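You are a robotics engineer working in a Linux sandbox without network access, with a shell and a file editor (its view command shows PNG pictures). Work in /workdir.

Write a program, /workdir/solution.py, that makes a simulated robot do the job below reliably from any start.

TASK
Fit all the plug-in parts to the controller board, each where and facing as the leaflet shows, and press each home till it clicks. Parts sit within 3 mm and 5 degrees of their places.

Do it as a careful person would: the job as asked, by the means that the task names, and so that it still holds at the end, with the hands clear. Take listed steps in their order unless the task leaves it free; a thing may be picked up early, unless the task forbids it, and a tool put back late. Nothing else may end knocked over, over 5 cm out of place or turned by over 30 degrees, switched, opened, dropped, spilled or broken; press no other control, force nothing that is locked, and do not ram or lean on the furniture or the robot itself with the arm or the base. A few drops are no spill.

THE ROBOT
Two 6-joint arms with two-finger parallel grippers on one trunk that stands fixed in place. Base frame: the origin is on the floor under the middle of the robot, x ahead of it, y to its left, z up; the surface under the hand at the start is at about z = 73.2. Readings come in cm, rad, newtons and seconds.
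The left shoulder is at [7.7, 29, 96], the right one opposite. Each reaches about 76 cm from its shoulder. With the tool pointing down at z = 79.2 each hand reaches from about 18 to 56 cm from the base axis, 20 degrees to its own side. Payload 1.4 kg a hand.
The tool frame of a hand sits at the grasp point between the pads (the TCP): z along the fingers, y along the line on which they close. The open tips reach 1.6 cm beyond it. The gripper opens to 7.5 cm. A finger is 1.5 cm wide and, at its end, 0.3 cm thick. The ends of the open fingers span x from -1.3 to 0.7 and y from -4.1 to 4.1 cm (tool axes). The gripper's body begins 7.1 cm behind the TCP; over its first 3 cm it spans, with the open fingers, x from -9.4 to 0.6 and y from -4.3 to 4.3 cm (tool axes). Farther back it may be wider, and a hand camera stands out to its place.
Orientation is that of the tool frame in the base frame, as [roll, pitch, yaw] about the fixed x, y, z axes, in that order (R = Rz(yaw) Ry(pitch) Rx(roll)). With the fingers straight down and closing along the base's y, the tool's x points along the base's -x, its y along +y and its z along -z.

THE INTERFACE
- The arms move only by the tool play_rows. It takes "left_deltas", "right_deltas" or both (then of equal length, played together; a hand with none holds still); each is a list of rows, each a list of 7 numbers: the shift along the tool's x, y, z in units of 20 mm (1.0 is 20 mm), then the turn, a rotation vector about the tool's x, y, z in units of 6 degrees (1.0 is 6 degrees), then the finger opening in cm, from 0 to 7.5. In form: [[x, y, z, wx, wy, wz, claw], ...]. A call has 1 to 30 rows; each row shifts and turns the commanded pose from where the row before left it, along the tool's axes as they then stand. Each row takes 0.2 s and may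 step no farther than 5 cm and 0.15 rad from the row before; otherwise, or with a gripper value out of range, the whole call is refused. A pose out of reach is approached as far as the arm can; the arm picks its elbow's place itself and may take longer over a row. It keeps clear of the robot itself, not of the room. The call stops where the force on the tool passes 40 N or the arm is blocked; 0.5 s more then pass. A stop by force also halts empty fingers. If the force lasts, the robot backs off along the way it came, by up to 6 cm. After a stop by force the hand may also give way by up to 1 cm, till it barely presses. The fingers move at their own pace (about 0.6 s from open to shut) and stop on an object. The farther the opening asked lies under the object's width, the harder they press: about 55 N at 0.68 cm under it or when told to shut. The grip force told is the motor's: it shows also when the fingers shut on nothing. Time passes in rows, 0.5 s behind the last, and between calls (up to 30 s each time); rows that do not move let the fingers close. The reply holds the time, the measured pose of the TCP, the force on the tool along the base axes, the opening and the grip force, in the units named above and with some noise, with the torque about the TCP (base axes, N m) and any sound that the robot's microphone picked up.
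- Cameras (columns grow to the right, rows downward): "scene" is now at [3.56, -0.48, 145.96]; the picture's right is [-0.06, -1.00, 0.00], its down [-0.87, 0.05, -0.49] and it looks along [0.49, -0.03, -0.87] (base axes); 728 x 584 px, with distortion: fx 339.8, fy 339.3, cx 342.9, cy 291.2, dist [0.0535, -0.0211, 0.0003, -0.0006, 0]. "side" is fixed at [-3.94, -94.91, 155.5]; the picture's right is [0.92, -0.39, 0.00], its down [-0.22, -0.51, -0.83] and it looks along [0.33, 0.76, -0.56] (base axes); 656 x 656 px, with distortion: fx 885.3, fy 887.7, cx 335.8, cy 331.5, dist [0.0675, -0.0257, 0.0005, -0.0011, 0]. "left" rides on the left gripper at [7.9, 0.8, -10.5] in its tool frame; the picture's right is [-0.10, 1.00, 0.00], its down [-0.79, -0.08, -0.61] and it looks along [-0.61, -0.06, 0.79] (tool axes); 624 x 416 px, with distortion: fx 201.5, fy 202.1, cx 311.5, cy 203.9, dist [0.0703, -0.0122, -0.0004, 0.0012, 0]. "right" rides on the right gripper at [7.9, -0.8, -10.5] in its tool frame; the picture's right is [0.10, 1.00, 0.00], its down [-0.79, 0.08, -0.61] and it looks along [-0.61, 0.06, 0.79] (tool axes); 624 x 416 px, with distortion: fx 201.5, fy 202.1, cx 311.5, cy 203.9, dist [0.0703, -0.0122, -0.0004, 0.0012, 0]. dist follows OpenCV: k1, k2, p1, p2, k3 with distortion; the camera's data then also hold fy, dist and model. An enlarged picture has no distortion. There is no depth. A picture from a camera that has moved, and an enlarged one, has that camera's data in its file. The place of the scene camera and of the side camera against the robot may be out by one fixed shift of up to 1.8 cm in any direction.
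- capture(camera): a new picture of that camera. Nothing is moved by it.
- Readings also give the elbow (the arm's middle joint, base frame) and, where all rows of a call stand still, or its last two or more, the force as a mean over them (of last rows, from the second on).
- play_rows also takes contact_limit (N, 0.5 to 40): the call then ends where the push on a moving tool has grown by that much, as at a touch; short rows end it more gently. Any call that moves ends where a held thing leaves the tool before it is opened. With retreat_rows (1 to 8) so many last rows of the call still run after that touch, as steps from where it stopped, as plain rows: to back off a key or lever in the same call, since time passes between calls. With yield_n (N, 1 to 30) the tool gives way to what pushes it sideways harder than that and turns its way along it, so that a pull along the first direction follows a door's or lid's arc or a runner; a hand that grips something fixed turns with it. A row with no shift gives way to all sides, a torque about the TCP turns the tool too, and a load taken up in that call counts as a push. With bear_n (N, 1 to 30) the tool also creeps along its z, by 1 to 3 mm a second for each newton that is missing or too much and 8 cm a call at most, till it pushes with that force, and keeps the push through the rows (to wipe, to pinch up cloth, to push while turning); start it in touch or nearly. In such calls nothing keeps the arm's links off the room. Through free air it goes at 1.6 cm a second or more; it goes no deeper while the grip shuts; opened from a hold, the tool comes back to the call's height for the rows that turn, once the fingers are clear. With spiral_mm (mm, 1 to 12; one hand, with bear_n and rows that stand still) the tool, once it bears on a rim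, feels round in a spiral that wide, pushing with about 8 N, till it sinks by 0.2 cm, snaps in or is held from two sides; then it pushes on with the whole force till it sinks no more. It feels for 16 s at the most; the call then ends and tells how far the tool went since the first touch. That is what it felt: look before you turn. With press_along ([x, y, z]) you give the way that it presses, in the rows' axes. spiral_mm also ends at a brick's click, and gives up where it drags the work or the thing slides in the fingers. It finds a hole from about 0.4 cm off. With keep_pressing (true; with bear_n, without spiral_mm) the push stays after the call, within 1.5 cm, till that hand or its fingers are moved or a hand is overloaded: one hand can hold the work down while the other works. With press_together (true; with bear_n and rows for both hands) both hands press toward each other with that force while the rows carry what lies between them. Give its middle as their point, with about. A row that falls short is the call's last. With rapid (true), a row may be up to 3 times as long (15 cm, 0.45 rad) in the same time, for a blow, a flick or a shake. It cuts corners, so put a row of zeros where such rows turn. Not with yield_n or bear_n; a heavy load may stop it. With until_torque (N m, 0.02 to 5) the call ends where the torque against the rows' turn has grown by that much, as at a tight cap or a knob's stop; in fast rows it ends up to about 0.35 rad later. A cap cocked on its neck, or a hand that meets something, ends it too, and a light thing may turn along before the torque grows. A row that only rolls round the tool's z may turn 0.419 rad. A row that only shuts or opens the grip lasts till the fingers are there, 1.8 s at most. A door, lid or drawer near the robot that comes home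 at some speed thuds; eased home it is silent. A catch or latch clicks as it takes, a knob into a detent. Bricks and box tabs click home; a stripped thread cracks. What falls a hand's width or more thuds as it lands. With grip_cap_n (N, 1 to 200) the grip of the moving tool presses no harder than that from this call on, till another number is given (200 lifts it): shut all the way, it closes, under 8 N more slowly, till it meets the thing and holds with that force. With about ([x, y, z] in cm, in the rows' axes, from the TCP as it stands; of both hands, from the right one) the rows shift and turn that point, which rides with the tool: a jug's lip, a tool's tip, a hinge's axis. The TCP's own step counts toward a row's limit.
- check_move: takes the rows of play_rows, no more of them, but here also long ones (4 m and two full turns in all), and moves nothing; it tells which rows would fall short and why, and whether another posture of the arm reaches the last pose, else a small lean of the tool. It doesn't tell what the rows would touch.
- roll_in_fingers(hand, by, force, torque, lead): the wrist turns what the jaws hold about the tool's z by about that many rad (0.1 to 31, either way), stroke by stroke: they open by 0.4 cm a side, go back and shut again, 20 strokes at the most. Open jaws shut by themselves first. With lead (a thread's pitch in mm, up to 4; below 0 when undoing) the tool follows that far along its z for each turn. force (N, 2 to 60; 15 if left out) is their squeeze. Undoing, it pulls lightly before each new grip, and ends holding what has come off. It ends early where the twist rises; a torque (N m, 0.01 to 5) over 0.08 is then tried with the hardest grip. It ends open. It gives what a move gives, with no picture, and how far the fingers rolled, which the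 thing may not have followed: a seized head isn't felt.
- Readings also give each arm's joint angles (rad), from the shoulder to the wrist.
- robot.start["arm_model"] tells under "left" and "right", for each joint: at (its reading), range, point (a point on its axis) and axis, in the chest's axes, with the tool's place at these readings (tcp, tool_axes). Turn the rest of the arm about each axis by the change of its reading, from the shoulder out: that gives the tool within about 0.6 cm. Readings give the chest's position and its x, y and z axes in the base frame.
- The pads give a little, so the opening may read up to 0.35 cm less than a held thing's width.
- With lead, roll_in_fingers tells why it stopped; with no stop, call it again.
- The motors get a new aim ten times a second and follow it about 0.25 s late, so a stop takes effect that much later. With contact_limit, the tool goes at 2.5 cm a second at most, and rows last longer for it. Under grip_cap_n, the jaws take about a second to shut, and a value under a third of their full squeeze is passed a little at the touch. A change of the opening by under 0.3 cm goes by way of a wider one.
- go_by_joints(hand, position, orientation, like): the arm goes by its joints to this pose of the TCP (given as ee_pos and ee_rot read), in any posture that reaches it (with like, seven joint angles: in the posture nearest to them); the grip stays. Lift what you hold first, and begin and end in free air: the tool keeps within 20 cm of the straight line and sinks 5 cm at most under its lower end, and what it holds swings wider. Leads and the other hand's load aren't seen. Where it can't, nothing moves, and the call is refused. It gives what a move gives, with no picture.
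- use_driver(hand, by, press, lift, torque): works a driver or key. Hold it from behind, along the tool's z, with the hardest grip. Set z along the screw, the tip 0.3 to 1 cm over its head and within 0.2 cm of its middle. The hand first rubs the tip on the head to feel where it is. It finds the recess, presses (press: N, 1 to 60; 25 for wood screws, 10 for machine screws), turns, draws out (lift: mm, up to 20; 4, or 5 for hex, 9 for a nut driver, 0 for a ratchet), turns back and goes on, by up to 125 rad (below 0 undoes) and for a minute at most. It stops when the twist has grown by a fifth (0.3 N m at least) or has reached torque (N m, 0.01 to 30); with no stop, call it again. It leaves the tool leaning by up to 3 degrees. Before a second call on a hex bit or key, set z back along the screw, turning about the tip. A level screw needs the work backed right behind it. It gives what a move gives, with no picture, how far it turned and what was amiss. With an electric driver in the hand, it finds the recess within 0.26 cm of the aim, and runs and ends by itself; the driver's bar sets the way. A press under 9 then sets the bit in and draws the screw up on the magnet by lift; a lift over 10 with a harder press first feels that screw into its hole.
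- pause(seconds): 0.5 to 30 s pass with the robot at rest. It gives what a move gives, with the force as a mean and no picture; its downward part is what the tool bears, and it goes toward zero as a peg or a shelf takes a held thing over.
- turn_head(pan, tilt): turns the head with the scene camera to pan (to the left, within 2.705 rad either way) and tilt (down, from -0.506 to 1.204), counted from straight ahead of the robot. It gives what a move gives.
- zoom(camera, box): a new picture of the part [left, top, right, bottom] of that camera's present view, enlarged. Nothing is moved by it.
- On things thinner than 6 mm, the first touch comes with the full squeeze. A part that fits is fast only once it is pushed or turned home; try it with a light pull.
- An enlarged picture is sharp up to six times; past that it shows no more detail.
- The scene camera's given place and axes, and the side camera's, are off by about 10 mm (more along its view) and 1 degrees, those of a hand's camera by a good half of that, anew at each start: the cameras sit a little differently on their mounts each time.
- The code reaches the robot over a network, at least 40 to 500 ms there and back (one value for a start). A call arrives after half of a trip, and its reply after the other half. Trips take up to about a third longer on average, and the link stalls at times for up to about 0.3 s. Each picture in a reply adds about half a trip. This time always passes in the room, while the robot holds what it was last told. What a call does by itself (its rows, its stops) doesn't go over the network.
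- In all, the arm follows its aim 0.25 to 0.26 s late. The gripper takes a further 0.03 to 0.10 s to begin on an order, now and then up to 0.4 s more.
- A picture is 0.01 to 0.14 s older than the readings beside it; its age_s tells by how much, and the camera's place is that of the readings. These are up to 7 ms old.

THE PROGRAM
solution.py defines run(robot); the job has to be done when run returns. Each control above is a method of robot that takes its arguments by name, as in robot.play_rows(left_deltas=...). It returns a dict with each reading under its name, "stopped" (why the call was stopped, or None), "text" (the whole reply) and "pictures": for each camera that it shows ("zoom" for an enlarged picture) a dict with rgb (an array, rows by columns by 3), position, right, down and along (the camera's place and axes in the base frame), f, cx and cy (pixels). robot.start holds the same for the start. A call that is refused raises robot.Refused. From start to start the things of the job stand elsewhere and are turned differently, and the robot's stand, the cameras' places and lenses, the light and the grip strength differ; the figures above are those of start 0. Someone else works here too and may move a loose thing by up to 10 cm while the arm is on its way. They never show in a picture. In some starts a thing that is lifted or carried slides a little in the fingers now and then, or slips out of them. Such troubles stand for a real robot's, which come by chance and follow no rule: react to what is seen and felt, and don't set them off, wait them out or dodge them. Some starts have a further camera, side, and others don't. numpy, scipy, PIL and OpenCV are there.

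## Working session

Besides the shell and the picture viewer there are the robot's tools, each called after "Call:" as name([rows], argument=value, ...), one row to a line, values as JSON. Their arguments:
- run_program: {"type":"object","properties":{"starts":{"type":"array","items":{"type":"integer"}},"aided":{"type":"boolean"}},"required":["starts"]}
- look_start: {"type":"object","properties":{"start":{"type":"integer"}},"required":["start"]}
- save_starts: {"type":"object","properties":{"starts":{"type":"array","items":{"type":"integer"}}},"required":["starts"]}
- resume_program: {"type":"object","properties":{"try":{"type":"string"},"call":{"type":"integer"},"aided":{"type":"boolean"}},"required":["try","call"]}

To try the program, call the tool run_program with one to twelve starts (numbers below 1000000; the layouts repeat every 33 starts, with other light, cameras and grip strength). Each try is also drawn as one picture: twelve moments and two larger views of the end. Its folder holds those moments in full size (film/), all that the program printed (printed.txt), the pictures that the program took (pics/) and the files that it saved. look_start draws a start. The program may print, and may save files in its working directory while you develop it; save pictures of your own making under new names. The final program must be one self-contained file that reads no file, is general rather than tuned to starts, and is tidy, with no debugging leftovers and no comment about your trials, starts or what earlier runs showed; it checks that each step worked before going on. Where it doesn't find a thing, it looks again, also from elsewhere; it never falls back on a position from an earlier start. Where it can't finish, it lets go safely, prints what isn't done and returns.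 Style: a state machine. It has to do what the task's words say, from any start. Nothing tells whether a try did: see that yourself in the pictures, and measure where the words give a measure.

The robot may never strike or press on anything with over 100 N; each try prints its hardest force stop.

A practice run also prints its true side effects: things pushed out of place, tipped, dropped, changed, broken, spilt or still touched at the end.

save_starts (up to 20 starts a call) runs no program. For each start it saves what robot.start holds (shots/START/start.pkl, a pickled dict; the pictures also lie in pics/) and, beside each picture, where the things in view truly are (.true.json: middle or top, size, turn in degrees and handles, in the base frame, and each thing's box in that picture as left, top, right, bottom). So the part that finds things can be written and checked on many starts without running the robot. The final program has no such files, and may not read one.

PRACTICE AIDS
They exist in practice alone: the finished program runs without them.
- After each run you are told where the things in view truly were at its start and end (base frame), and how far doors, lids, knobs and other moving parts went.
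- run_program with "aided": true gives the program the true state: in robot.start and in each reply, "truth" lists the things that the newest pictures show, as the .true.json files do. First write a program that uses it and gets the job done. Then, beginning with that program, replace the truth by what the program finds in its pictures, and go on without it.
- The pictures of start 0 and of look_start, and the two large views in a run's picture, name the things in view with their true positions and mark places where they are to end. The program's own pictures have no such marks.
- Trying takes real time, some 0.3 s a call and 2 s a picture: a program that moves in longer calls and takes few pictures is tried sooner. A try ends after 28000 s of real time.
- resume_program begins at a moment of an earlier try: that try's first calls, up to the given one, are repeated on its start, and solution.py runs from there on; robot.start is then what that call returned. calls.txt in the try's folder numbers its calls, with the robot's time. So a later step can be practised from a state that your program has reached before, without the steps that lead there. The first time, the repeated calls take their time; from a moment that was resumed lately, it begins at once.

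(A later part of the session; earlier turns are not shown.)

Call:
run_program(starts=[2,3,13,17], aided=true)

```text
start 2: the program crashed; ended at 0 s after 1 calls; force stops 0; side effects: none; picture: runs/005_start2/film.png
truly, at the start (base frame, cm): stepper driver middle [34.1, 14.2, 75.1], turned -3.0 degrees; stepper driver middle [22.0, 36.4, 74.3], turned 17.0 degrees; stepper driver middle [62.7, 23.5, 74.3], turned -39.0 degrees; stepper driver middle [25.9, -5.5, 74.3], turned -142.0 degrees; processor module middle [28.3, 13.9, 74.4], turned -155.0 degrees; relay middle [47.8, 15.8, 74.9], turned 116.0 degrees; memory card middle [44.8, 33.0, 75.0], turned -90.0 degrees; terminal plug middle [51.9, 0.9, 74.2], turned -121.0 degrees; terminal plug middle [26.1, -0.8, 74.2], turned -51.0 degrees; terminal plug middle [48.7, -27.1, 74.2], turned -46.0 degrees; flat fuse middle [20.8, -10.4, 73.4], turned 72.0 degrees; flat fuse middle [46.8, -33.2, 73.4], turned 29.0 degrees; fan bridge middle [40.1, -8.9, 74.8], turned -1.0 degrees; controller board leaflet middle [65.3, -4.7, 86.5], turned -88.0 degrees; nozzle pack middle [37.5, 49.5, 74.1], turned -170.0 degrees; scrap tray middle [40.5, -46.0, 74.6], turned -90.0 degrees
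truly, at the end (base frame, cm): stepper driver middle [34.1, 14.2, 75.1], turned -3.0 degrees; stepper driver middle [22.0, 36.4, 74.3], turned 17.0 degrees; stepper driver middle [62.7, 23.5, 74.3], turned -39.0 degrees; stepper driver middle [25.9, -5.5, 74.3], turned -142.0 degrees; processor module middle [28.3, 13.9, 74.4], turned -155.0 degrees; relay middle [47.8, 15.8, 74.9], turned 116.0 degrees; memory card middle [44.8, 33.0, 75.0], turned -90.0 degrees; terminal plug middle [51.9, 0.9, 74.2], turned -121.0 degrees; terminal plug middle [26.1, -0.8, 74.2], turned -51.0 degrees; terminal plug middle [48.7, -27.1, 74.2], turned -46.0 degrees; flat fuse middle [20.8, -10.4, 73.4], turned 72.0 degrees; flat fuse middle [46.8, -33.2, 73.4], turned 29.0 degrees; fan bridge middle [40.1, -8.9, 74.8], turned -1.0 degrees; controller board leaflet middle [65.3, -4.7, 86.5], turned -88.0 degrees; nozzle pack middle [37.5, 49.5, 74.1], turned -170.0 degrees; scrap tray middle [40.5, -46.0, 74.6], turned -90.0 degrees
/workdir/runs/005_start2 True 2
Traceback (most recent call last):
  File "solution.py", line 6, in run
    r=robot.go_by_joints(hand=hand,position=[8,s*54,106],orientation=[np.pi,0,np.pi+s*1.5])
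Refused: it found no way there; nothing moved

start 3: the program crashed; ended at 0 s after 1 calls; force stops 0; side effects: none; picture: runs/005_start3/film.png
truly, at the start (base frame, cm): stepper driver middle [30.2, -4.4, 74.3], turned 18.0 degrees; stepper driver middle [62.0, 19.0, 74.3], turned 68.0 degrees; stepper driver middle [43.6, -1.2, 75.3], turned 16.0 degrees; stepper driver middle [56.6, 0.6, 74.0], turned 162.0 degrees; processor module middle [37.9, 29.8, 74.1], turned -112.0 degrees; relay middle [57.9, 6.6, 74.9], turned -4.0 degrees; memory card middle [54.8, 23.0, 75.0], turned -90.0 degrees; terminal plug middle [33.0, -24.2, 74.2], turned -87.0 degrees; terminal plug middle [58.5, -33.5, 74.2], turned 53.0 degrees; terminal plug middle [63.9, -37.7, 74.2], turned 72.0 degrees; flat fuse middle [29.6, -38.7, 73.4], turned -51.0 degrees; flat fuse middle [38.3, -2.9, 73.4], turned 122.0 degrees; fan bridge middle [51.3, -15.8, 74.9], turned 34.0 degrees; nozzle pack middle [47.5, 39.5, 74.1], turned -170.0 degrees
truly, at the end (base frame, cm): stepper driver middle [30.2, -4.4, 74.3], turned 18.0 degrees; stepper driver middle [62.0, 19.0, 74.3], turned 68.0 degrees; stepper driver middle [43.6, -1.2, 75.3], turned 16.0 degrees; stepper driver middle [56.6, 0.6, 74.0], turned 162.0 degrees; processor module middle [37.9, 29.8, 74.1], turned -112.0 degrees; relay middle [57.9, 6.6, 74.9], turned -4.0 degrees; memory card middle [54.8, 23.0, 75.0], turned -90.0 degrees; terminal plug middle [33.0, -24.2, 74.2], turned -87.0 degrees; terminal plug middle [58.5, -33.5, 74.2], turned 53.0 degrees; terminal plug middle [63.9, -37.7, 74.2], turned 72.0 degrees; flat fuse middle [29.6, -38.7, 73.4], turned -51.0 degrees; flat fuse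 middle [38.3, -2.9, 73.4], turned 122.0 degrees; fan bridge middle [51.3, -15.8, 74.9], turned 34.0 degrees; nozzle pack middle [47.5, 39.5, 74.1], turned -170.0 degrees
/workdir/runs/005_start3 True 2
Traceback (most recent call last):
  File "solution.py", line 6, in run
    r=robot.go_by_joints(hand=hand,position=[8,s*54,106],orientation=[np.pi,0,np.pi+s*1.5])
Refused: it found no way there; nothing moved

start 13: the program crashed; ended at 0 s after 1 calls; force stops 0; side effects: none; picture: runs/005_start13/film.png
truly, at the start (base frame, cm): stepper driver middle [49.5, 35.2, 74.3], turned -36.0 degrees; stepper driver middle [62.3, 21.9, 74.3], turned -37.0 degrees; stepper driver middle [58.2, 21.4, 74.3], turned 62.0 degrees; stepper driver middle [53.3, -9.0, 74.3], turned -63.0 degrees; processor module middle [39.7, 9.5, 74.6], turned 175.0 degrees; relay middle [58.6, 36.7, 74.7], turned -47.0 degrees; memory card middle [49.8, 28.0, 75.0], turned -90.0 degrees; terminal plug middle [25.0, -7.2, 74.2], turned -174.0 degrees; terminal plug middle [53.5, 4.8, 74.2], turned -125.0 degrees; terminal plug middle [39.2, -12.6, 74.2], turned 4.0 degrees; flat fuse middle [54.1, -14.4, 73.4], turned -170.0 degrees; flat fuse middle [31.4, -14.7, 73.4], turned 125.0 degrees; fan bridge middle [40.3, -41.1, 75.2], turned 167.0 degrees; nozzle pack middle [42.5, 44.5, 74.1], turned -170.0 degrees; controller board leaflet middle [71.7, -7.0, 86.5], turned -79.0 degrees
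truly, at the end (base frame, cm): stepper driver middle [49.5, 35.2, 74.3], turned -36.0 degrees; stepper driver middle [62.3, 21.9, 74.3], turned -37.0 degrees; stepper driver middle [58.2, 21.4, 74.3], turned 62.0 degrees; stepper driver middle [53.3, -9.0, 74.3], turned -63.0 degrees; processor module middle [39.7, 9.5, 74.6], turned 175.0 degrees; relay middle [58.6, 36.7, 74.7], turned -47.0 degrees; memory card middle [49.8, 28.0, 75.0], turned -90.0 degrees; terminal plug middle [25.0, -7.2, 74.2], turned -174.0 degrees; terminal plug middle [53.5, 4.8, 74.2], turned -125.0 degrees; terminal plug middle [39.2, -12.6, 74.2], turned 4.0 degrees; flat fuse middle [54.1, -14.4, 73.4], turned -170.0 degrees; flat fuse middle [31.4, -14.7, 73.4], turned 125.0 degrees; fan bridge middle [40.3, -41.1, 75.2], turned 167.0 degrees; nozzle pack middle [42.5, 44.5, 74.1], turned -170.0 degrees; controller board leaflet middle [71.7, -7.0, 86.5], turned -79.0 degrees
/workdir/runs/005_start13 True 2
Traceback (most recent call last):
  File "solution.py", line 6, in run
    r=robot.go_by_joints(hand=hand,position=[8,s*54,106],orientation=[np.pi,0,np.pi+s*1.5])
Refused: it found no way there; nothing moved

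start 17: the program crashed; ended at 0 s after 1 calls; force stops 0; side effects: none; picture: runs/005_start17/film.png
truly, at the start (base frame, cm): stepper driver middle [27.4, 2.6, 74.3], turned 108.0 degrees; stepper driver middle [38.8, 3.5, 74.3], turned -127.0 degrees; stepper driver middle [28.3, -10.8, 74.3], turned -66.0 degrees; stepper driver middle [43.9, -19.3, 75.3], turned 167.0 degrees; processor module middle [59.9, 19.8, 74.1], turned 134.0 degrees; relay middle [32.5, -8.0, 74.0], turned -123.0 degrees; memory card middle [49.8, 18.0, 75.0], turned -90.0 degrees; terminal plug middle [53.5, -21.2, 74.2], turned -10.0 degrees; terminal plug middle [53.4, -10.0, 74.2], turned 41.0 degrees; terminal plug middle [31.5, -32.5, 74.2], turned -130.0 degrees; flat fuse middle [35.4, -48.5, 73.3], turned 4.0 degrees; flat fuse middle [25.9, -41.6, 73.4], turned -171.0 degrees; fan bridge middle [31.3, -23.0, 74.7], turned -20.0 degrees; controller board leaflet middle [66.7, -6.6, 86.5], turned -89.0 degrees; nozzle pack middle [42.5, 34.5, 74.1], turned -170.0 degrees
truly, at the end (base frame, cm): stepper driver middle [27.4, 2.6, 74.3], turned 108.0 degrees; stepper driver middle [38.8, 3.5, 74.3], turned -127.0 degrees; stepper driver middle [28.3, -10.8, 74.3], turned -66.0 degrees; stepper driver middle [43.9, -19.3, 75.3], turned 167.0 degrees; processor module middle [59.9, 19.8, 74.1], turned 134.0 degrees; relay middle [32.5, -8.0, 74.0], turned -123.0 degrees; memory card middle [49.8, 18.0, 75.0], turned -90.0 degrees; terminal plug middle [53.5, -21.2, 74.2], turned -10.0 degrees; terminal plug middle [53.4, -10.0, 74.2], turned 41.0 degrees; terminal plug middle [31.5, -32.5, 74.2], turned -130.0 degrees; flat fuse middle [35.4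, -48.5, 73.3], turned 4.0 degrees; flat fuse middle [25.9, -41.6, 73.4], turned -171.0 degrees; fan bridge middle [31.3, -23.0, 74.7], turned -20.0 degrees; controller board leaflet middle [66.7, -6.6, 86.5], turned -89.0 degrees; nozzle pack middle [42.5, 34.5, 74.1], turned -170.0 degrees
/workdir/runs/005_start17 True 2
Traceback (most recent call last):
  File "solution.py", line 6, in run
    r=robot.go_by_joints(hand=hand,position=[8,s*54,106],orientation=[np.pi,0,np.pi+s*1.5])
Refused: it found no way there; nothing moved
```

```bash
cd /workdir; ls runs; for d in runs/*start2 runs/*start13; do cat $d/printed.txt; ls $d; done
```

```text
003_start1
004_start0
005_start13
005_start17
005_start2
005_start3
/workdir/runs/005_start2 True 2
Traceback (most recent call last):
  File "solution.py", line 6, in run
    r=robot.go_by_joints(hand=hand,position=[8,s*54,106],orientation=[np.pi,0,np.pi+s*1.5])
Refused: it found no way there; nothing moved
film
film.png
pics
printed.txt
solution.py
/workdir/runs/005_start13 True 2
Traceback (most recent call last):
  File "solution.py", line 6, in run
    r=robot.go_by_joints(hand=hand,position=[8,s*54,106],orientation=[np.pi,0,np.pi+s*1.5])
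Refused: it found no way there; nothing moved
film
film.png
pics
printed.txt
solution.py
```

```bash
cd /workdir; cat > kin_test.py <<'E'
import pickle,numpy as np
from scipy.spatial.transform import Rotation as Rot
np.set_printoptions(precision=3,suppress=True,linewidth=150)
def zero(m):
    at=np.array(m['at']);P=np.array(m['point']);A=np.array(m['axis'])
    T=np.eye(4);pts=[];ax=[]
    for i in range(7):
        if i==2: continue
        p=T[:3,:3]@P[i]+T[:3,3];a=T[:3,:3]@A[i];a/=np.linalg.norm(a)
        pts.append(p);ax.append(a)
        d=(0 if i!=5 else np.pi/2)-at[i]
        R=Rot.from_rotvec(a*d).as_matrix();E=np.eye(4);E[:3,:3]=R;E[:3,3]=p-R@p
        T=E@T
    return np.array(pts),np.array(ax),T[:3,:3]@m['tcp']+T[:3,3],T[:3,:3]@np.array(m['tool_axes']).T
for s in (0,1,7):
    st=pickle.load(open(f'shots/{s}/start.pkl','rb'))
    print(s,st['chest position'],st['chest axes'])
    for h in ('left','right'):
        p,a,t,R=zero(st['arm_model'][h])
        print(h);print(np.hstack([p,a]) if s==0 else p[-1]);print(t,R.ravel())
for s in range(33):
    st=pickle.load(open(f'shots/{s}/start.pkl','rb'))
    o=[]
    for k in ('scene','left','right'):
        c=st['pictures'][k]
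        o.append((c['rgb'].shape[:2],round(c['f']),round(c['cx']),round(c['cy'])))
    c=st['pictures']['left']; R=Rot.from_euler('xyz',st['left_ee_rot']).as_matrix()
    if s<12:print(s,o,st['pictures']['scene']['position'],R.T@(c['position']-st['left_ee_pos']),R.T@c['along'],'side' in st['pictures'])
E
python3 kin_test.py
```

```text
0 [-0.0, -0.01, 96.0] [[1.0, -0.0004, 0.0], [0.0004, 1.0, 0.0], [0.0, 0.0, 1.0]]
left
[[ 6.    30.    -4.09   0.     0.    -1.   ]
 [ 7.995 29.999  0.    -0.     1.     0.   ]
 [ 8.004 29.998 26.399 -0.     1.     0.   ]
 [ 2.002 30.    50.891 -0.     1.     0.   ]
 [-1.952 30.002 58.287 -1.     0.    -0.   ]
 [ 2.002 30.001 61.823  0.    -0.    -1.   ]]
[ 6.396 30.001 74.92 ] [ 1.  0. -0. -0.  1.  0.  0.  0.  1.]
right
[[  6.    -30.     -4.09    0.      0.      1.   ]
 [  8.005 -29.998   0.      0.      1.      0.   ]
 [  8.006 -29.997  26.398   0.      1.      0.   ]
 [  2.006 -29.997  50.889   0.      1.     -0.   ]
 [ -1.954 -30.     58.293   1.     -0.      0.   ]
 [  2.004 -29.999  61.82   -0.     -0.      1.   ]]
[  6.399 -30.003  74.92 ] [ 1. -0. -0.  0.  1. -0.  0.  0.  1.]
1 [-0.01, 0.02, 96.01] [[1.0, -0.0004, 0.0], [0.0004, 1.0, 0.0], [0.0, 0.0, 1.0]]
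left
[ 1.997 30.    61.828]
[ 6.394 29.997 74.936] [ 1. -0. -0.  0.  1. -0.  0.  0.  1.]
right
[  2.001 -29.999  61.832]
[  6.407 -30.     74.936] [ 1.  0.  0. -0.  1.  0. -0. -0.  1.]
7 [-0.01, -0.02, 96.0] [[1.0, -0.0004, 0.0], [0.0004, 1.0, 0.0], [0.0, 0.0, 1.0]]
left
[ 1.997 30.005 61.834]
[ 6.391 29.998 74.937] [ 1.  0. -0. -0.  1. -0.  0. -0.  1.]
right
[  1.991 -30.003  61.829]
[  6.389 -30.001  74.925] [ 1. -0. -0.  0.  1. -0.  0.  0.  1.]
0 [((584, 728), 340, 343, 291), ((416, 624), 202, 312, 204), ((416, 624), 202, 312, 204)] [  3.56  -0.48 145.96] [  7.948   0.697 -10.492] [-0.609 -0.06   0.791] True
1 [((584, 728), 311, 343, 291), ((416, 624), 202, 312, 204), ((416, 624), 202, 312, 204)] [  3.58  -1.7  146.12] [  7.872   0.736 -10.508] [-0.608 -0.06   0.791] True
2 [((584, 728), 331, 343, 291), ((416, 624), 202, 312, 204), ((416, 624), 202, 312, 204)] [  3.09   1.04 145.63] [  7.995   0.719 -10.482] [-0.608 -0.06   0.791] True
3 [((584, 728), 306, 343, 291), ((416, 624), 202, 312, 204), ((416, 624), 202, 312, 204)] [  3.84  -1.68 146.35] [  7.916   0.763 -10.462] [-0.611 -0.06   0.789] True
4 [((584, 728), 378, 343, 291), ((416, 624), 202, 312, 204), ((416, 624), 202, 312, 204)] [  4.61   1.37 147.06] [  7.868   0.789 -10.497] [-0.609 -0.06   0.791] True
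5 [((584, 728), 334, 343, 291), ((416, 624), 202, 312, 204), ((416, 624), 202, 312, 204)] [  2.75  -0.49 145.33] [  7.953   0.812 -10.499] [-0.607 -0.059  0.792] True
6 [((584, 728), 325, 343, 291), ((416, 624), 202, 312, 204), ((416, 624), 202, 312, 204)] [  2.23  -2.39 145.23] [  7.83    0.766 -10.518] [-0.609 -0.06   0.791] True
7 [((584, 728), 390, 343, 291), ((416, 624), 202, 312, 204), ((416, 624), 202, 312, 204)] [  3.07   1.22 145.63] [  7.927   0.742 -10.515] [-0.609 -0.06   0.791] True
8 [((584, 728), 331, 343, 291), ((416, 624), 202, 312, 204), ((416, 624), 202, 312, 204)] [  3.41  -0.51 145.84] [  7.852   0.708 -10.503] [-0.61 -0.06  0.79] True
9 [((584, 728), 384, 343, 291), ((416, 624), 202, 312, 204), ((416, 624), 202, 312, 204)] [  3.69  -2.12 146.3 ] [  7.925   0.827 -10.485] [-0.61 -0.06  0.79] True
10 [((584, 728), 389, 343, 291), ((416, 624), 202, 312, 204), ((416, 624), 202, 312, 204)] [  2.46  -1.58 145.23] [  7.901   0.711 -10.517] [-0.607 -0.061  0.792] True
11 [((584, 728), 297, 343, 291), ((416, 624), 202, 312, 204), ((416, 624), 202, 312, 204)] [  3.6   -0.69 146.  ] [  7.927   0.688 -10.514] [-0.609 -0.06   0.791] True
```

```bash
cd /workdir; mkdir -p tmp; python3 -c "
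import cv2,numpy as np
ims=[cv2.resize(cv2.imread(f'shots/{s}/pics/000_side.png'),(400,400),interpolation=cv2.INTER_AREA) for s in range(2,14)]
cv2.imwrite('tmp/m.jpg',np.vstack([np.hstack(ims[i*4:i*4+4]) for i in range(3)]))
"
```

```text
(no output)
```

View /workdir/tmp/m.jpg

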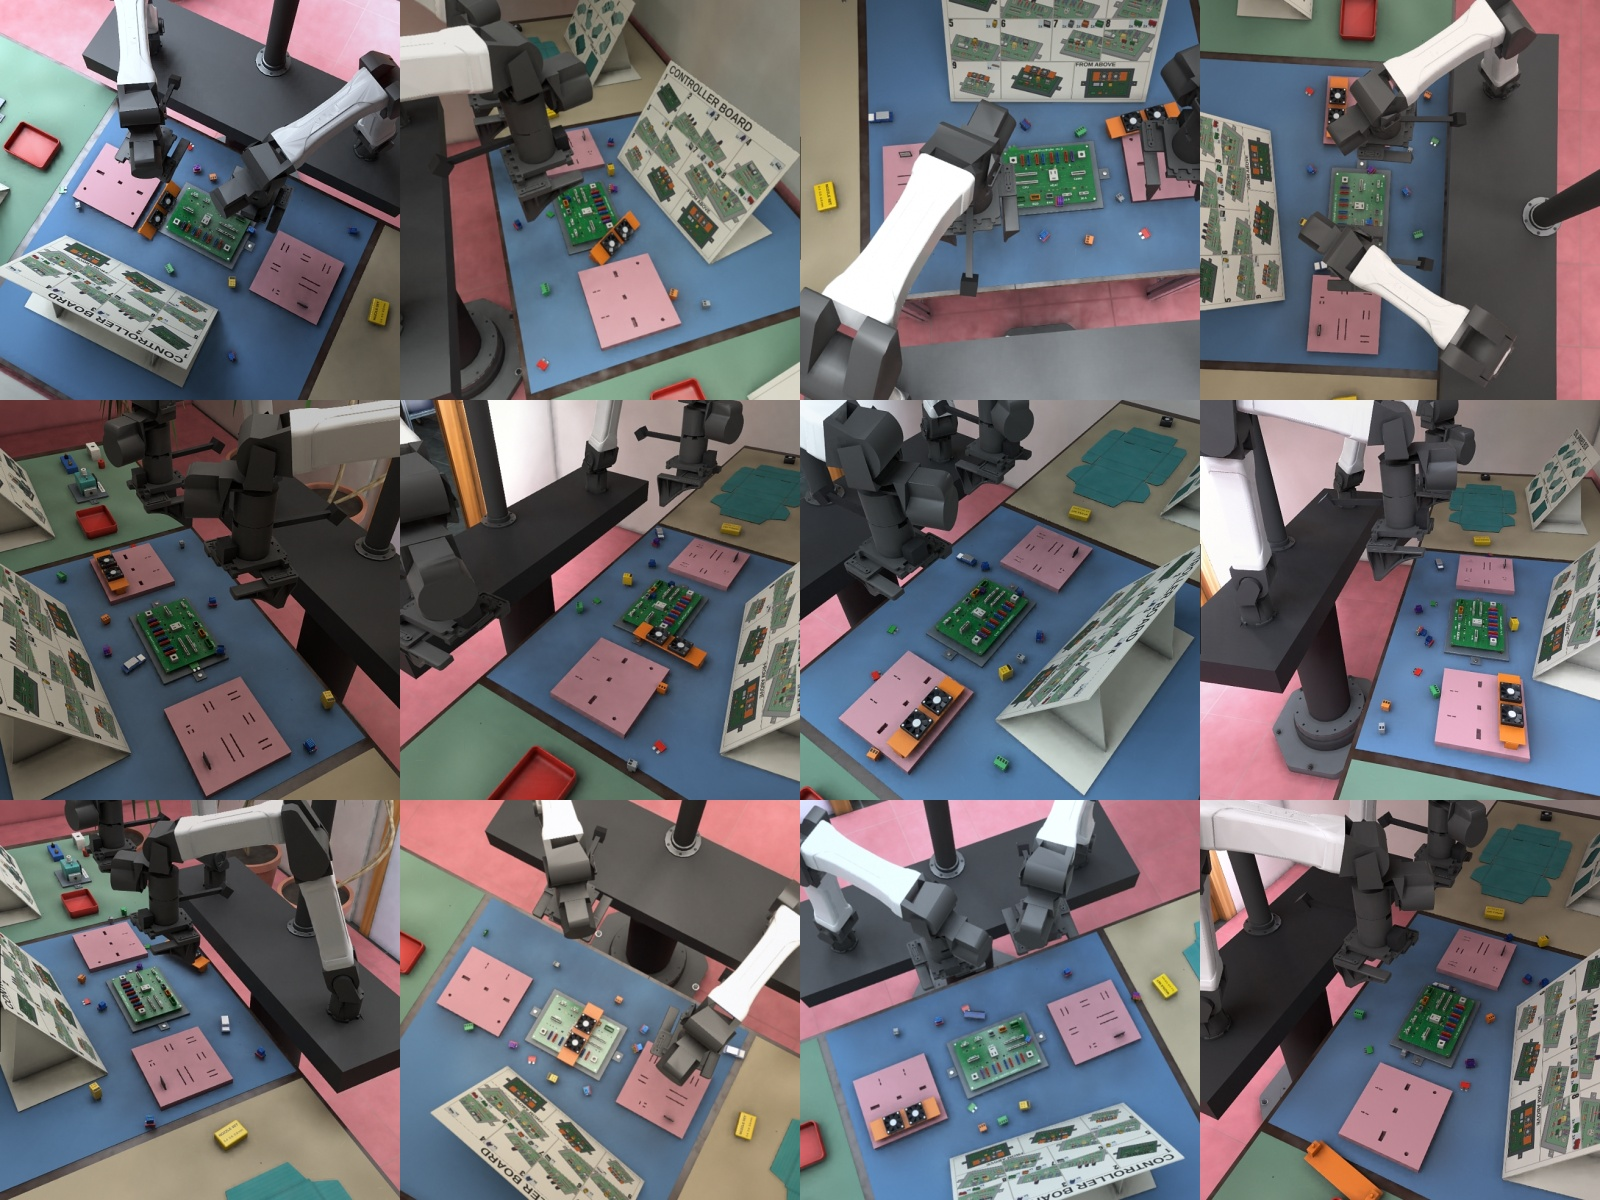

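```bash
mkdir -p /workdir/src; cd /workdir; cat > src/geom.py <<'E'
import math

import cv2
import numpy as np
from scipy.spatial.transform import Rotation

# ---------------------------------------------------------------- poses (4 x 4, cm)

def unit(v):
    v = np.asarray(v, float)
    return v / max(np.linalg.norm(v), 1e-12)


def rot(v):
    return cv2.Rodrigues(np.asarray(v, float))[0]


def rotvec(R):
    return Rotation.from_matrix(R[:3, :3]).as_rotvec()


def rx(a):
    c, s = math.cos(a), math.sin(a)
    return np.array([[1, 0, 0], [0, c, -s], [0, s, c]], float)


def ry(a):
    c, s = math.cos(a), math.sin(a)
    return np.array([[c, 0, s], [0, 1, 0], [-s, 0, c]], float)


def rz(a):
    c, s = math.cos(a), math.sin(a)
    return np.array([[c, -s, 0], [s, c, 0], [0, 0, 1]], float)


def pose(R=None, p=(0, 0, 0)):
    T = np.eye(4)
    if R is not None:
        T[:3, :3] = R
    T[:3, 3] = p
    return T


def inv(T):
    return pose(T[:3, :3].T, -T[:3, :3].T @ T[:3, 3])


def apply(T, P):
    return np.asarray(P, float) @ T[:3, :3].T + T[:3, 3]


def shifted(T, d):
    return pose(T[:3, :3], T[:3, 3] + np.asarray(d, float))


def turned(T, v, about):
    """T turned by the rotation vector v about a point, both in T's parent frame."""
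    R = rot(v)
    return pose(R @ T[:3, :3], R @ (T[:3, 3] - about) + about)


def angle_between(A, B):
    return math.acos(min(1.0, max(-1.0, (np.sum(A[:3, :3] * B[:3, :3]) - 1) / 2)))


def blend(A, B, s):
    R = A[:3, :3] @ rot(s * rotvec(A[:3, :3].T @ B[:3, :3]))
    return pose(R, (1 - s) * A[:3, 3] + s * B[:3, 3])


def wrap(a):
    return (a + math.pi) % (2 * math.pi) - math.pi


def skew(v):
    return np.array([[0, -v[2], v[1]], [v[2], 0, -v[0]], [-v[1], v[0], 0]], float)


# ---------------------------------------------------------------- arm kinematics

SIDE = {"left": 1, "right": -1}
JOINT_LOW = np.array([-2.583, -1.536, 0.035, -1.536, -1.536, -2.059])
JOINT_HIGH = np.array([3.019, 2.059, 3.054, 1.536, 1.536, 2.059])
UPPER_ARM = 26.4
FOREARM = math.hypot(6.0, 24.5)
FOREARM_BEND = math.atan2(-6.0, 24.5)
WRIST_LINK = 7.4
WRIST_TO_TCP = np.array([4.4, 0.0, 16.64])
SHOULDER_Z = 96.0


def joints_of(reply, hand):
    q = np.array(reply[hand + "_joint angles"], float)[[0, 1, 3, 4, 5, 6]]
    q[4] -= math.pi / 2
    return q


def arm_chain(hand, q):
    """The tool's pose, and a point on and the axis of each of the six joints."""
    s = -SIDE[hand]
    base = np.array([6.0, -30.0 * s, SHOULDER_Z])
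    H = rz(s * q[0])
    out, across = H[:, 0], H[:, 1]
    up = np.array([0.0, 0.0, 1.0])

    def link(length, a):
        return length * (math.sin(a) * out + math.cos(a) * up)

    shoulder = base + 2.0 * out
    elbow = shoulder + link(UPPER_ARM, q[1])
    knuckle = elbow + link(FOREARM, q[1] + q[2] + FOREARM_BEND)
    pitch = q[1] + q[2] + q[3]
    wrist = knuckle + link(WRIST_LINK, pitch)
    R4 = H @ ry(pitch)
    R = R4 @ rx(s * q[4]) @ rz(s * q[5])
    points = np.array([base, shoulder, elbow, knuckle, wrist, wrist])
    axes = np.array([s * up, across, across, across, s * R4[:, 0], s * R[:, 2]])
    return pose(R, wrist + R @ WRIST_TO_TCP), points, axes


def forward(hand, q):
    return arm_chain(hand, q)[0]


def inverse(hand, T):
    """Joint angles (elbow up) for a tool pose, limits not checked; None when too far or near."""
    s = -SIDE[hand]
    R = T[:3, :3]
    w = T[:3, 3] - R @ WRIST_TO_TCP - (6.0, -30.0 * s, SHOULDER_Z)
    heading = math.atan2(w[1], w[0])
    M = rz(-heading) @ R
    pitch = math.atan2(M[0, 2], M[2, 2]) % (2 * math.pi)
    r = math.hypot(w[0], w[1]) - 2.0 - WRIST_LINK * math.sin(pitch)
    z = w[2] - WRIST_LINK * math.cos(pitch)
    c = (r * r + z * z - UPPER_ARM ** 2 - FOREARM ** 2) / (2 * UPPER_ARM * FOREARM)
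    if abs(c) > 1:
        return None
    bend = math.acos(c)
    q1 = math.atan2(r, z) - math.atan2(FOREARM * math.sin(bend), UPPER_ARM + FOREARM * c)
    q2 = bend - FOREARM_BEND
    return np.array([s * heading, q1, q2, wrap(pitch - q1 - q2),
                     s * math.asin(max(-1.0, min(1.0, -M[1, 2]))), s * math.atan2(M[1, 0], M[1, 1])])


def joint_margin(q):
    """How far (rad) the joints are from their limits and the elbow from being stretched."""
    if q is None:
        return -1.0
    return min(np.min(q - JOINT_LOW), np.min(JOINT_HIGH - q), 0.5 * (q[2] + FOREARM_BEND - 0.2))


def read_pose(reply, hand):
    return pose(Rotation.from_euler("xyz", reply[hand + "_ee_rot"]).as_matrix(), reply[hand + "_ee_pos"])


def tool_frame(z, y):
    z = unit(z)
    y = unit(y - np.dot(y, z) * z)
    return np.column_stack([np.cross(y, z), y, z])
E
cat > t1.py <<'E'
import sys;sys.path.insert(0,'/workdir/src')
from geom import *
import pickle
np.set_printoptions(precision=3,suppress=True,linewidth=150)
for s in (0,1,2,3):
    st=pickle.load(open(f'shots/{s}/start.pkl','rb'))
    for h in SIDE:
        q=joints_of(st,h);T=read_pose(st,h);F=forward(h,q)
        print(F[:3,3]-T[:3,3],np.degrees(angle_between(F,T)),inverse(h,T)-q)
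for h in SIDE:
    T=forward(h,[-0.9,-0.1,1.75,1.25,0,0]);print(T)
E
python3 t1.py
cat > solution.py <<'E'
import sys;sys.path.insert(0,'/workdir/src')
from geom import *
import time
def run(robot):
    t0=time.time()
    for hand in SIDE:
        T=forward(hand,[-0.8,-0.1,1.75,1.25,0,0])
        r=robot.go_by_joints(hand=hand,position=list(T[:3,3]),orientation=list(Rotation.from_matrix(T[:3,:3]).as_euler('xyz')))
    robot.turn_head(pan=0,tilt=1.05)
    t1=time.time()
    r=robot.capture(camera='scene')
    c=r['pictures']['scene']
    H,W=c['rgb'].shape[:2]
    def proj(p):
        d=np.array(p)-c['position']; z=d@c['along']
        return np.array([c['cx']+c['f']*(d@c['right'])/z, c['cy']+c['f']*(d@c['down'])/z])
    w=W*c['f']/1750;h=H*c['f']/1750
    for x,ys in ((64,(34,-2,-38)),(43,(37,11,-15,-41)),(25,(35,10,-15,-40))):
        for y in ys:
            u,v=proj([x,y,74])
            r=robot.zoom(camera='scene',box=[int(u-w/2),int(v-h/2),int(u+w/2),int(v+h/2)])
    print('real %.1f %.1f'%(t1-t0,time.time()-t1))
E
```

```text
[-0.006 -0.015  0.016] 0.06531022965504571 [-0.001  0.001 -0.     0.    -0.    -0.   ]
[ 0.038  0.011 -0.003] 0.04648419269546789 [ 0.    -0.001  0.001  0.    -0.     0.001]
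[-0.001  0.042 -0.036] 0.12677646835345432 [ 0.001 -0.    -0.001 -0.    -0.    -0.001]
[ 0.017 -0.025 -0.015] 0.09388132842752091 [ 0.001 -0.    -0.     0.    -0.    -0.001]
[-0.027  0.01  -0.017] 0.07261053317678413 [-0.     0.    -0.001 -0.    -0.    -0.001]
[ 0.011 -0.017 -0.006] 0.09600298092583516 [ 0.001  0.    -0.     0.     0.001 -0.   ]
[ 0.02  -0.012  0.018] 0.1521961065560593 [-0.     0.     0.     0.    -0.002 -0.002]
[0.016 0.034 0.002] 0.0917487078118917 [-0.001  0.    -0.     0.001  0.    -0.   ]
[[ -0.604  -0.783   0.149  22.001]
 [ -0.761   0.622   0.187  50.164]
 [ -0.239   0.     -0.971 101.916]
 [  0.      0.      0.      1.   ]]
[[ -0.604   0.783   0.149  22.001]
 [  0.761   0.622  -0.187 -50.164]
 [ -0.239   0.     -0.971 101.916]
 [  0.      0.      0.      1.   ]]
```

Call:
run_program(starts=[0,2,13,17])

```text
start 0: the program ran to its end; ended at 5 s after 15 calls; force stops 0; side effects: none; picture: runs/006_start0/film.png
truly, at the start (base frame, cm): stepper driver middle [36.1, 13.1, 74.3], turned -87.0 degrees; stepper driver middle [49.2, -4.5, 75.4], turned -175.0 degrees; stepper driver middle [59.4, 1.1, 74.3], turned -116.0 degrees; stepper driver middle [44.2, 5.0, 75.3], turned 64.0 degrees; processor module middle [40.1, -1.6, 75.2], turned -126.0 degrees; relay middle [34.2, 1.8, 74.9], turned 76.0 degrees; memory card middle [54.8, 28.0, 75.0], turned -90.0 degrees; terminal plug middle [37.1, -22.4, 74.2], turned -21.0 degrees; terminal plug middle [59.2, -3.9, 74.2], turned 90.0 degrees; terminal plug middle [29.4, -14.1, 74.2], turned -58.0 degrees; flat fuse middle [38.2, -14.7, 73.4], turned -4.0 degrees; flat fuse middle [51.3, -11.0, 74.2], turned -49.0 degrees; fan bridge middle [54.1, -26.0,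 75.8], turned -90.0 degrees; nozzle pack middle [47.5, 44.5, 74.1], turned -170.0 degrees
truly, at the end (base frame, cm): stepper driver middle [36.1, 13.1, 74.3], turned -87.0 degrees; stepper driver middle [49.2, -4.5, 75.4], turned -175.0 degrees; stepper driver middle [59.4, 1.1, 74.3], turned -116.0 degrees; stepper driver middle [44.2, 5.0, 75.3], turned 64.0 degrees; processor module middle [40.1, -1.6, 75.2], turned -126.0 degrees; relay middle [34.2, 1.8, 74.9], turned 76.0 degrees; memory card middle [54.8, 28.0, 75.0], turned -90.0 degrees; terminal plug middle [37.1, -22.4, 74.2], turned -21.0 degrees; terminal plug middle [59.2, -3.9, 74.2], turned 90.0 degrees; terminal plug middle [29.4, -14.1, 74.2], turned -58.0 degrees; flat fuse middle [38.2, -14.7, 73.4], turned -4.0 degrees; flat fuse middle [51.3, -11.0, 74.2], turned -49.0 degrees; fan bridge middle [54.1, -26.0, 75.8], turned -90.0 degrees; teal spares box right lid wing middle [36.8, 64.5, 73.3], turned to 0.0 degrees (shut 90.0, open 0.0); nozzle pack middle [47.5, 44.5, 74.1], turned -170.0 degrees; teal spares box lid flap middle [47.0, 56.0, 73.3], turned to 0.0 degrees (shut 90.0, open 0.0)
truly, parts that move: teal spares box right lid wing turns from 90 (shut) to 0 (open) degrees: 0 at the start, 0 to 0 on the way, 0 at the end; teal spares box lid flap turns from 90 (shut) to 0 (open) degrees: 0 at the start, 0 to 0 on the way, 0 at the end
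real 4.2 14.7

start 2: the program ran to its end; ended at 7 s after 15 calls; force stops 0; side effects: none; picture: runs/006_start2/film.png
truly, at the start (base frame, cm): stepper driver middle [34.1, 14.2, 75.1], turned -3.0 degrees; stepper driver middle [22.0, 36.4, 74.3], turned 17.0 degrees; stepper driver middle [62.7, 23.5, 74.3], turned -39.0 degrees; stepper driver middle [25.9, -5.5, 74.3], turned -142.0 degrees; processor module middle [28.3, 13.9, 74.4], turned -155.0 degrees; relay middle [47.8, 15.8, 74.9], turned 116.0 degrees; memory card middle [44.8, 33.0, 75.0], turned -90.0 degrees; terminal plug middle [51.9, 0.9, 74.2], turned -121.0 degrees; terminal plug middle [26.1, -0.8, 74.2], turned -51.0 degrees; terminal plug middle [48.7, -27.1, 74.2], turned -46.0 degrees; flat fuse middle [20.8, -10.4, 73.4], turned 72.0 degrees; flat fuse middle [46.8, -33.2, 73.4], turned 29.0 degrees; fan bridge middle [40.1, -8.9, 74.8], turned -1.0 degrees; controller board leaflet middle [65.3, -4.7, 86.5], turned -88.0 degrees; nozzle pack middle [37.5, 49.5, 74.1], turned -170.0 degrees; scrap tray middle [40.5, -46.0, 74.6], turned -90.0 degrees
truly, at the end (base frame, cm): stepper driver middle [34.1, 14.2, 75.1], turned -3.0 degrees; stepper driver middle [22.0, 36.4, 74.3], turned 17.0 degrees; stepper driver middle [62.7, 23.5, 74.3], turned -39.0 degrees; stepper driver middle [25.9, -5.5, 74.3], turned -142.0 degrees; processor module middle [28.3, 13.9, 74.4], turned -155.0 degrees; relay middle [47.8, 15.8, 74.9], turned 116.0 degrees; memory card middle [44.8, 33.0, 75.0], turned -90.0 degrees; terminal plug middle [51.9, 0.9, 74.2], turned -121.0 degrees; terminal plug middle [26.1, -0.8, 74.2], turned -51.0 degrees; terminal plug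 middle [48.7, -27.1, 74.2], turned -46.0 degrees; flat fuse middle [20.8, -10.4, 73.4], turned 72.0 degrees; flat fuse middle [46.8, -33.2, 73.4], turned 29.0 degrees; fan bridge middle [40.1, -8.9, 74.8], turned -1.0 degrees; nozzle pack middle [37.5, 49.5, 74.1], turned -170.0 degrees; scrap tray middle [40.5, -46.0, 74.6], turned -90.0 degrees; teal spares box lid flap middle [37.0, 61.0, 73.3], turned to 0.0 degrees (shut 90.0, open 0.0)
truly, parts that move: teal spares box lid flap turns from 90 (shut) to 0 (open) degrees: 0 at the start, 0 to 0 on the way, 0 at the end
real 3.6 15.4

start 13: the program ran to its end; ended at 7 s after 15 calls; force stops 0; side effects: none; picture: runs/006_start13/film.png
truly, at the start (base frame, cm): stepper driver middle [49.5, 35.2, 74.3], turned -36.0 degrees; stepper driver middle [62.3, 21.9, 74.3], turned -37.0 degrees; stepper driver middle [58.2, 21.4, 74.3], turned 62.0 degrees; stepper driver middle [53.3, -9.0, 74.3], turned -63.0 degrees; processor module middle [39.7, 9.5, 74.6], turned 175.0 degrees; relay middle [58.6, 36.7, 74.7], turned -47.0 degrees; memory card middle [49.8, 28.0, 75.0], turned -90.0 degrees; terminal plug middle [25.0, -7.2, 74.2], turned -174.0 degrees; terminal plug middle [53.5, 4.8, 74.2], turned -125.0 degrees; terminal plug middle [39.2, -12.6, 74.2], turned 4.0 degrees; flat fuse middle [54.1, -14.4, 73.4], turned -170.0 degrees; flat fuse middle [31.4, -14.7, 73.4], turned 125.0 degrees; fan bridge middle [40.3, -41.1, 75.2], turned 167.0 degrees; nozzle pack middle [42.5, 44.5, 74.1], turned -170.0 degrees; controller board leaflet middle [71.7, -7.0, 86.5], turned -79.0 degrees
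truly, at the end (base frame, cm): stepper driver middle [49.5, 35.2, 74.3], turned -36.0 degrees; stepper driver middle [62.3, 21.9, 74.3], turned -37.0 degrees; stepper driver middle [58.2, 21.4, 74.3], turned 62.0 degrees; stepper driver middle [53.3, -9.0, 74.3], turned -63.0 degrees; processor module middle [39.7, 9.5, 74.6], turned 175.0 degrees; relay middle [58.6, 36.7, 74.7], turned -47.0 degrees; memory card middle [49.8, 28.0, 75.0], turned -90.0 degrees; terminal plug middle [25.0, -7.2, 74.2], turned -174.0 degrees; terminal plug middle [53.5, 4.8, 74.2], turned -125.0 degrees; terminal plug middle [39.2, -12.6, 74.2], turned 4.0 degrees; flat fuse middle [54.1, -14.4, 73.4], turned -170.0 degrees; flat fuse middle [31.4, -14.7, 73.4], turned 125.0 degrees; fan bridge middle [40.3, -41.1, 75.2], turned 167.0 degrees; nozzle pack middle [42.5, 44.5, 74.1], turned -170.0 degrees; teal spares box right lid wing middle [31.8, 64.5, 73.3], turned to 0.0 degrees (shut 90.0, open 0.0); teal spares box lid flap middle [42.0, 56.0, 73.3], turned to 0.0 degrees (shut 90.0, open 0.0)
truly, parts that move: teal spares box right lid wing turns from 90 (shut) to 0 (open) degrees: 0 at the start, 0 to 0 on the way, 0 at the end; teal spares box lid flap turns from 90 (shut) to 0 (open) degrees: 0 at the start, 0 to 0 on the way, 0 at the end
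real 4.2 14.3

start 17: the program ran to its end; ended at 7 s after 15 calls; force stops 0; side effects: none; picture: runs/006_start17/film.png
truly, at the start (base frame, cm): stepper driver middle [27.4, 2.6, 74.3], turned 108.0 degrees; stepper driver middle [38.8, 3.5, 74.3], turned -127.0 degrees; stepper driver middle [28.3, -10.8, 74.3], turned -66.0 degrees; stepper driver middle [43.9, -19.3, 75.3], turned 167.0 degrees; processor module middle [59.9, 19.8, 74.1], turned 134.0 degrees; relay middle [32.5, -8.0, 74.0], turned -123.0 degrees; memory card middle [49.8, 18.0, 75.0], turned -90.0 degrees; terminal plug middle [53.5, -21.2, 74.2], turned -10.0 degrees; terminal plug middle [53.4, -10.0, 74.2], turned 41.0 degrees; terminal plug middle [31.5, -32.5, 74.2], turned -130.0 degrees; flat fuse middle [35.4, -48.5, 73.3], turned 4.0 degrees; flat fuse middle [25.9, -41.6, 73.4], turned -171.0 degrees; fan bridge middle [31.3, -23.0, 74.7], turned -20.0 degrees; controller board leaflet middle [66.7, -6.6, 86.5], turned -89.0 degrees; nozzle pack middle [42.5, 34.5, 74.1], turned -170.0 degrees
truly, at the end (base frame, cm): stepper driver middle [27.4, 2.6, 74.3], turned 108.0 degrees; stepper driver middle [38.8, 3.5, 74.3], turned -127.0 degrees; stepper driver middle [28.3, -10.8, 74.3], turned -66.0 degrees; stepper driver middle [43.9, -19.3, 75.3], turned 167.0 degrees; processor module middle [59.9, 19.8, 74.1], turned 134.0 degrees; relay middle [32.5, -8.0, 74.0], turned -123.0 degrees; memory card middle [49.8, 18.0, 75.0], turned -90.0 degrees; terminal plug middle [53.5, -21.2, 74.2], turned -10.0 degrees; terminal plug middle [53.4, -10.0, 74.2], turned 41.0 degrees; terminal plug middle [31.5, -32.5, 74.2], turned -130.0 degrees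; flat fuse middle [35.4, -48.5, 73.3], turned 4.0 degrees; flat fuse middle [25.9, -41.6, 73.4], turned -171.0 degrees; fan bridge middle [31.3, -23.0, 74.7], turned -20.0 degrees; teal spares box right lid wing middle [31.8, 54.5, 73.3], turned to 0.0 degrees (shut 90.0, open 0.0); teal spares box right back ear middle [30.7, 64.2, 73.3], turned to 0.0 degrees (shut 90.0, open 0.0); teal spares box lid flap middle [42.0, 46.0, 73.3], turned to 0.0 degrees (shut 90.0, open 0.0)
truly, parts that move: teal spares box right lid wing turns from 90 (shut) to 0 (open) degrees: 0 at the start, 0 to 0 on the way, 0 at the end; teal spares box right back ear turns from 90 (shut) to 0 (open) degrees: 0 at the start, 0 to 0 on the way, 0 at the end; teal spares box lid flap turns from 90 (shut) to 0 (open) degrees: 0 at the start, 0 to 0 on the way, 0 at the end
real 3.8 15.5
```

```bash
ls /workdir/runs
```

```text
003_start1
004_start0
005_start13
005_start17
005_start2
005_start3
006_start0
006_start13
006_start17
006_start2
```

```bash
cd /workdir; cat > src/explib.py <<'E'
from geom import *
import pickle,time
np.set_printoptions(precision=2,suppress=True,linewidth=160)
CAM={'left':(np.array([7.9,.76,-10.5]),unit([-.609,-.06,.791])),'right':(np.array([7.9,-.76,-10.5]),unit([-.609,.06,.791]))}
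class X:
    def __init__(s,robot):
        s.r=robot;s.log=[];s.cmd={h:read_pose(robot.start,h) for h in SIDE};s.last=robot.start;s.claw={h:7.5 for h in SIDE};s.n=0;s.pics={}
    def call(s,name,tag='',**k):
        r=getattr(s.r,name)(**k);s.n+=1
        if 'left_ee_pos' in r: s.last=r
        s.pics.update(r.get('pictures',{}))
        e={a:b for a,b in r.items() if a!='pictures'};e['pictures']={c:{a:b for a,b in p.items() if a!='rgb'} for c,p in r.get('pictures',{}).items()}
        s.log.append(dict(n=s.n,name=name,tag=tag,args=k,reply=e,cmd={h:s.cmd[h].copy() for h in SIDE},last={a:b for a,b in s.last.items() if a not in('pictures','text')}))
        return r
    def save(s): pickle.dump(s.log,open('log.pkl','wb'))
    def go(s,h,T):
        s.cmd[h]=T.copy()
        return s.call('go_by_joints',hand=h,position=[float(v) for v in T[:3,3]],orientation=[float(v) for v in Rotation.from_matrix(T[:3,:3]).as_euler('xyz')])
    def park(s,h): return s.go(h,forward(h,[-0.8,-0.1,1.75,1.25,0,0]))
    def move(s,h,T,step=2.,claw=None,hold=0,**k):
        A=s.cmd[h]
        if claw is not None: s.claw[h]=claw
        n=max(1,int(np.ceil(max(np.linalg.norm(T[:3,3]-A[:3,3])/step,angle_between(A,T)/0.12))))
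        rows=[];P=A
        for i in range(1,n+1):
            Q=blend(A,T,i/n);D=inv(P)@Q;P=Q
            rows.append([float(v) for v in (*(D[:3,3]/2),*(rotvec(D)/np.radians(6)),s.claw[h])])
        rows+=[[0,0,0,0,0,0,s.claw[h]]]*hold
        s.cmd[h]=T.copy()
        while rows:
            r=s.call('play_rows',**{h+'_deltas':rows[:30]},**k);rows=rows[30:]
        return r
    def pose(s,h): return read_pose(s.last,h)
    def zoom_px(s,cam,u,v,z,tag=''):
        W,H=(728,584) if cam=='scene' else (656,656) if cam=='side' else (624,416)
        w,h=W/z,H/z
        u=min(max(u,w/2),W-w/2);v=min(max(v,h/2),H-h/2)
        return s.call('zoom',tag=tag,camera=cam,box=[int(u-w/2),int(v-h/2),int(u+w/2),int(v+h/2)])
    def zoom_at(s,cam,p,z,tag=''):
        c=s.pics[cam]
        d=np.array(p)-c['position']; zz=d@c['along']
        return s.zoom_px(cam,c['cx']+c['f']*(d@c['right'])/zz, c['cy']+c['f']*(d@c['down'])/zz,z,tag)
def down(yaw=0,lean=0,side=0): return rz(np.radians(yaw))@ry(np.pi-np.radians(lean))@rx(np.radians(side))
def view(h,P,R,d):
    c,a=CAM[h]
    return pose(R,np.array(P)-R@(c+a*d))
E
cat > solution.py <<'E'
import sys;sys.path.insert(0,'/workdir/src')
from explib import *
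def run(robot):
    x=X(robot)
    x.park('left');x.park('right')
    x.call('turn_head',pan=0,tilt=1.05);x.call('capture',camera='scene')
    B=[47.5,-1.5,75]
    for h in ('right','left'):
        s=SIDE[h]
        for yaw,lean,side,d in ((0,0,0,24),(0,-15,0,24),(-s*60,0,0,24),(-s*110,0,0,24),(s*45,10,0,24),(0,25,0,28),(-s*30,10,20,26),(-s*30,10,-20,26)):
            T=view(h,B,down(yaw,lean,side),d)
            if joint_margin(inverse(h,T))<0.03: print('skip',h,yaw,lean,side);continue
            r=x.go(h,T);e=inv(T)@x.pose(h)
            print(x.n,h,yaw,lean,side,x.pose(h)[:3,3]-T[:3,3],np.degrees(rotvec(e)),r[h+'_force'])
            x.call('capture',camera=h)
            x.zoom_px(h,312,185,2.6,'board')
        T=view(h,B,down(0,0,0),24)
        x.go(h,T)
        if h=='right':
            for i in range(3):
                r=x.move(h,T,hold=2);print('zero',x.pose(h)[:3,3]-T[:3,3],r[h+'_force'],list(r['pictures']))
            for ax in range(3):
                for k in (1,2,3,4,6,8,6,4,2,0,-2,0):
                    d=np.zeros(3);d[ax]=k*.1
                    r=x.move(h,shifted(T,d));print(x.n,'step',d,x.pose(h)[:3,3]-T[:3,3],np.degrees(rotvec(x.pose(h)@inv(T))),r[h+'_force'])
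        x.park(h)
    x.save()
E
```

```text
(no output)
```

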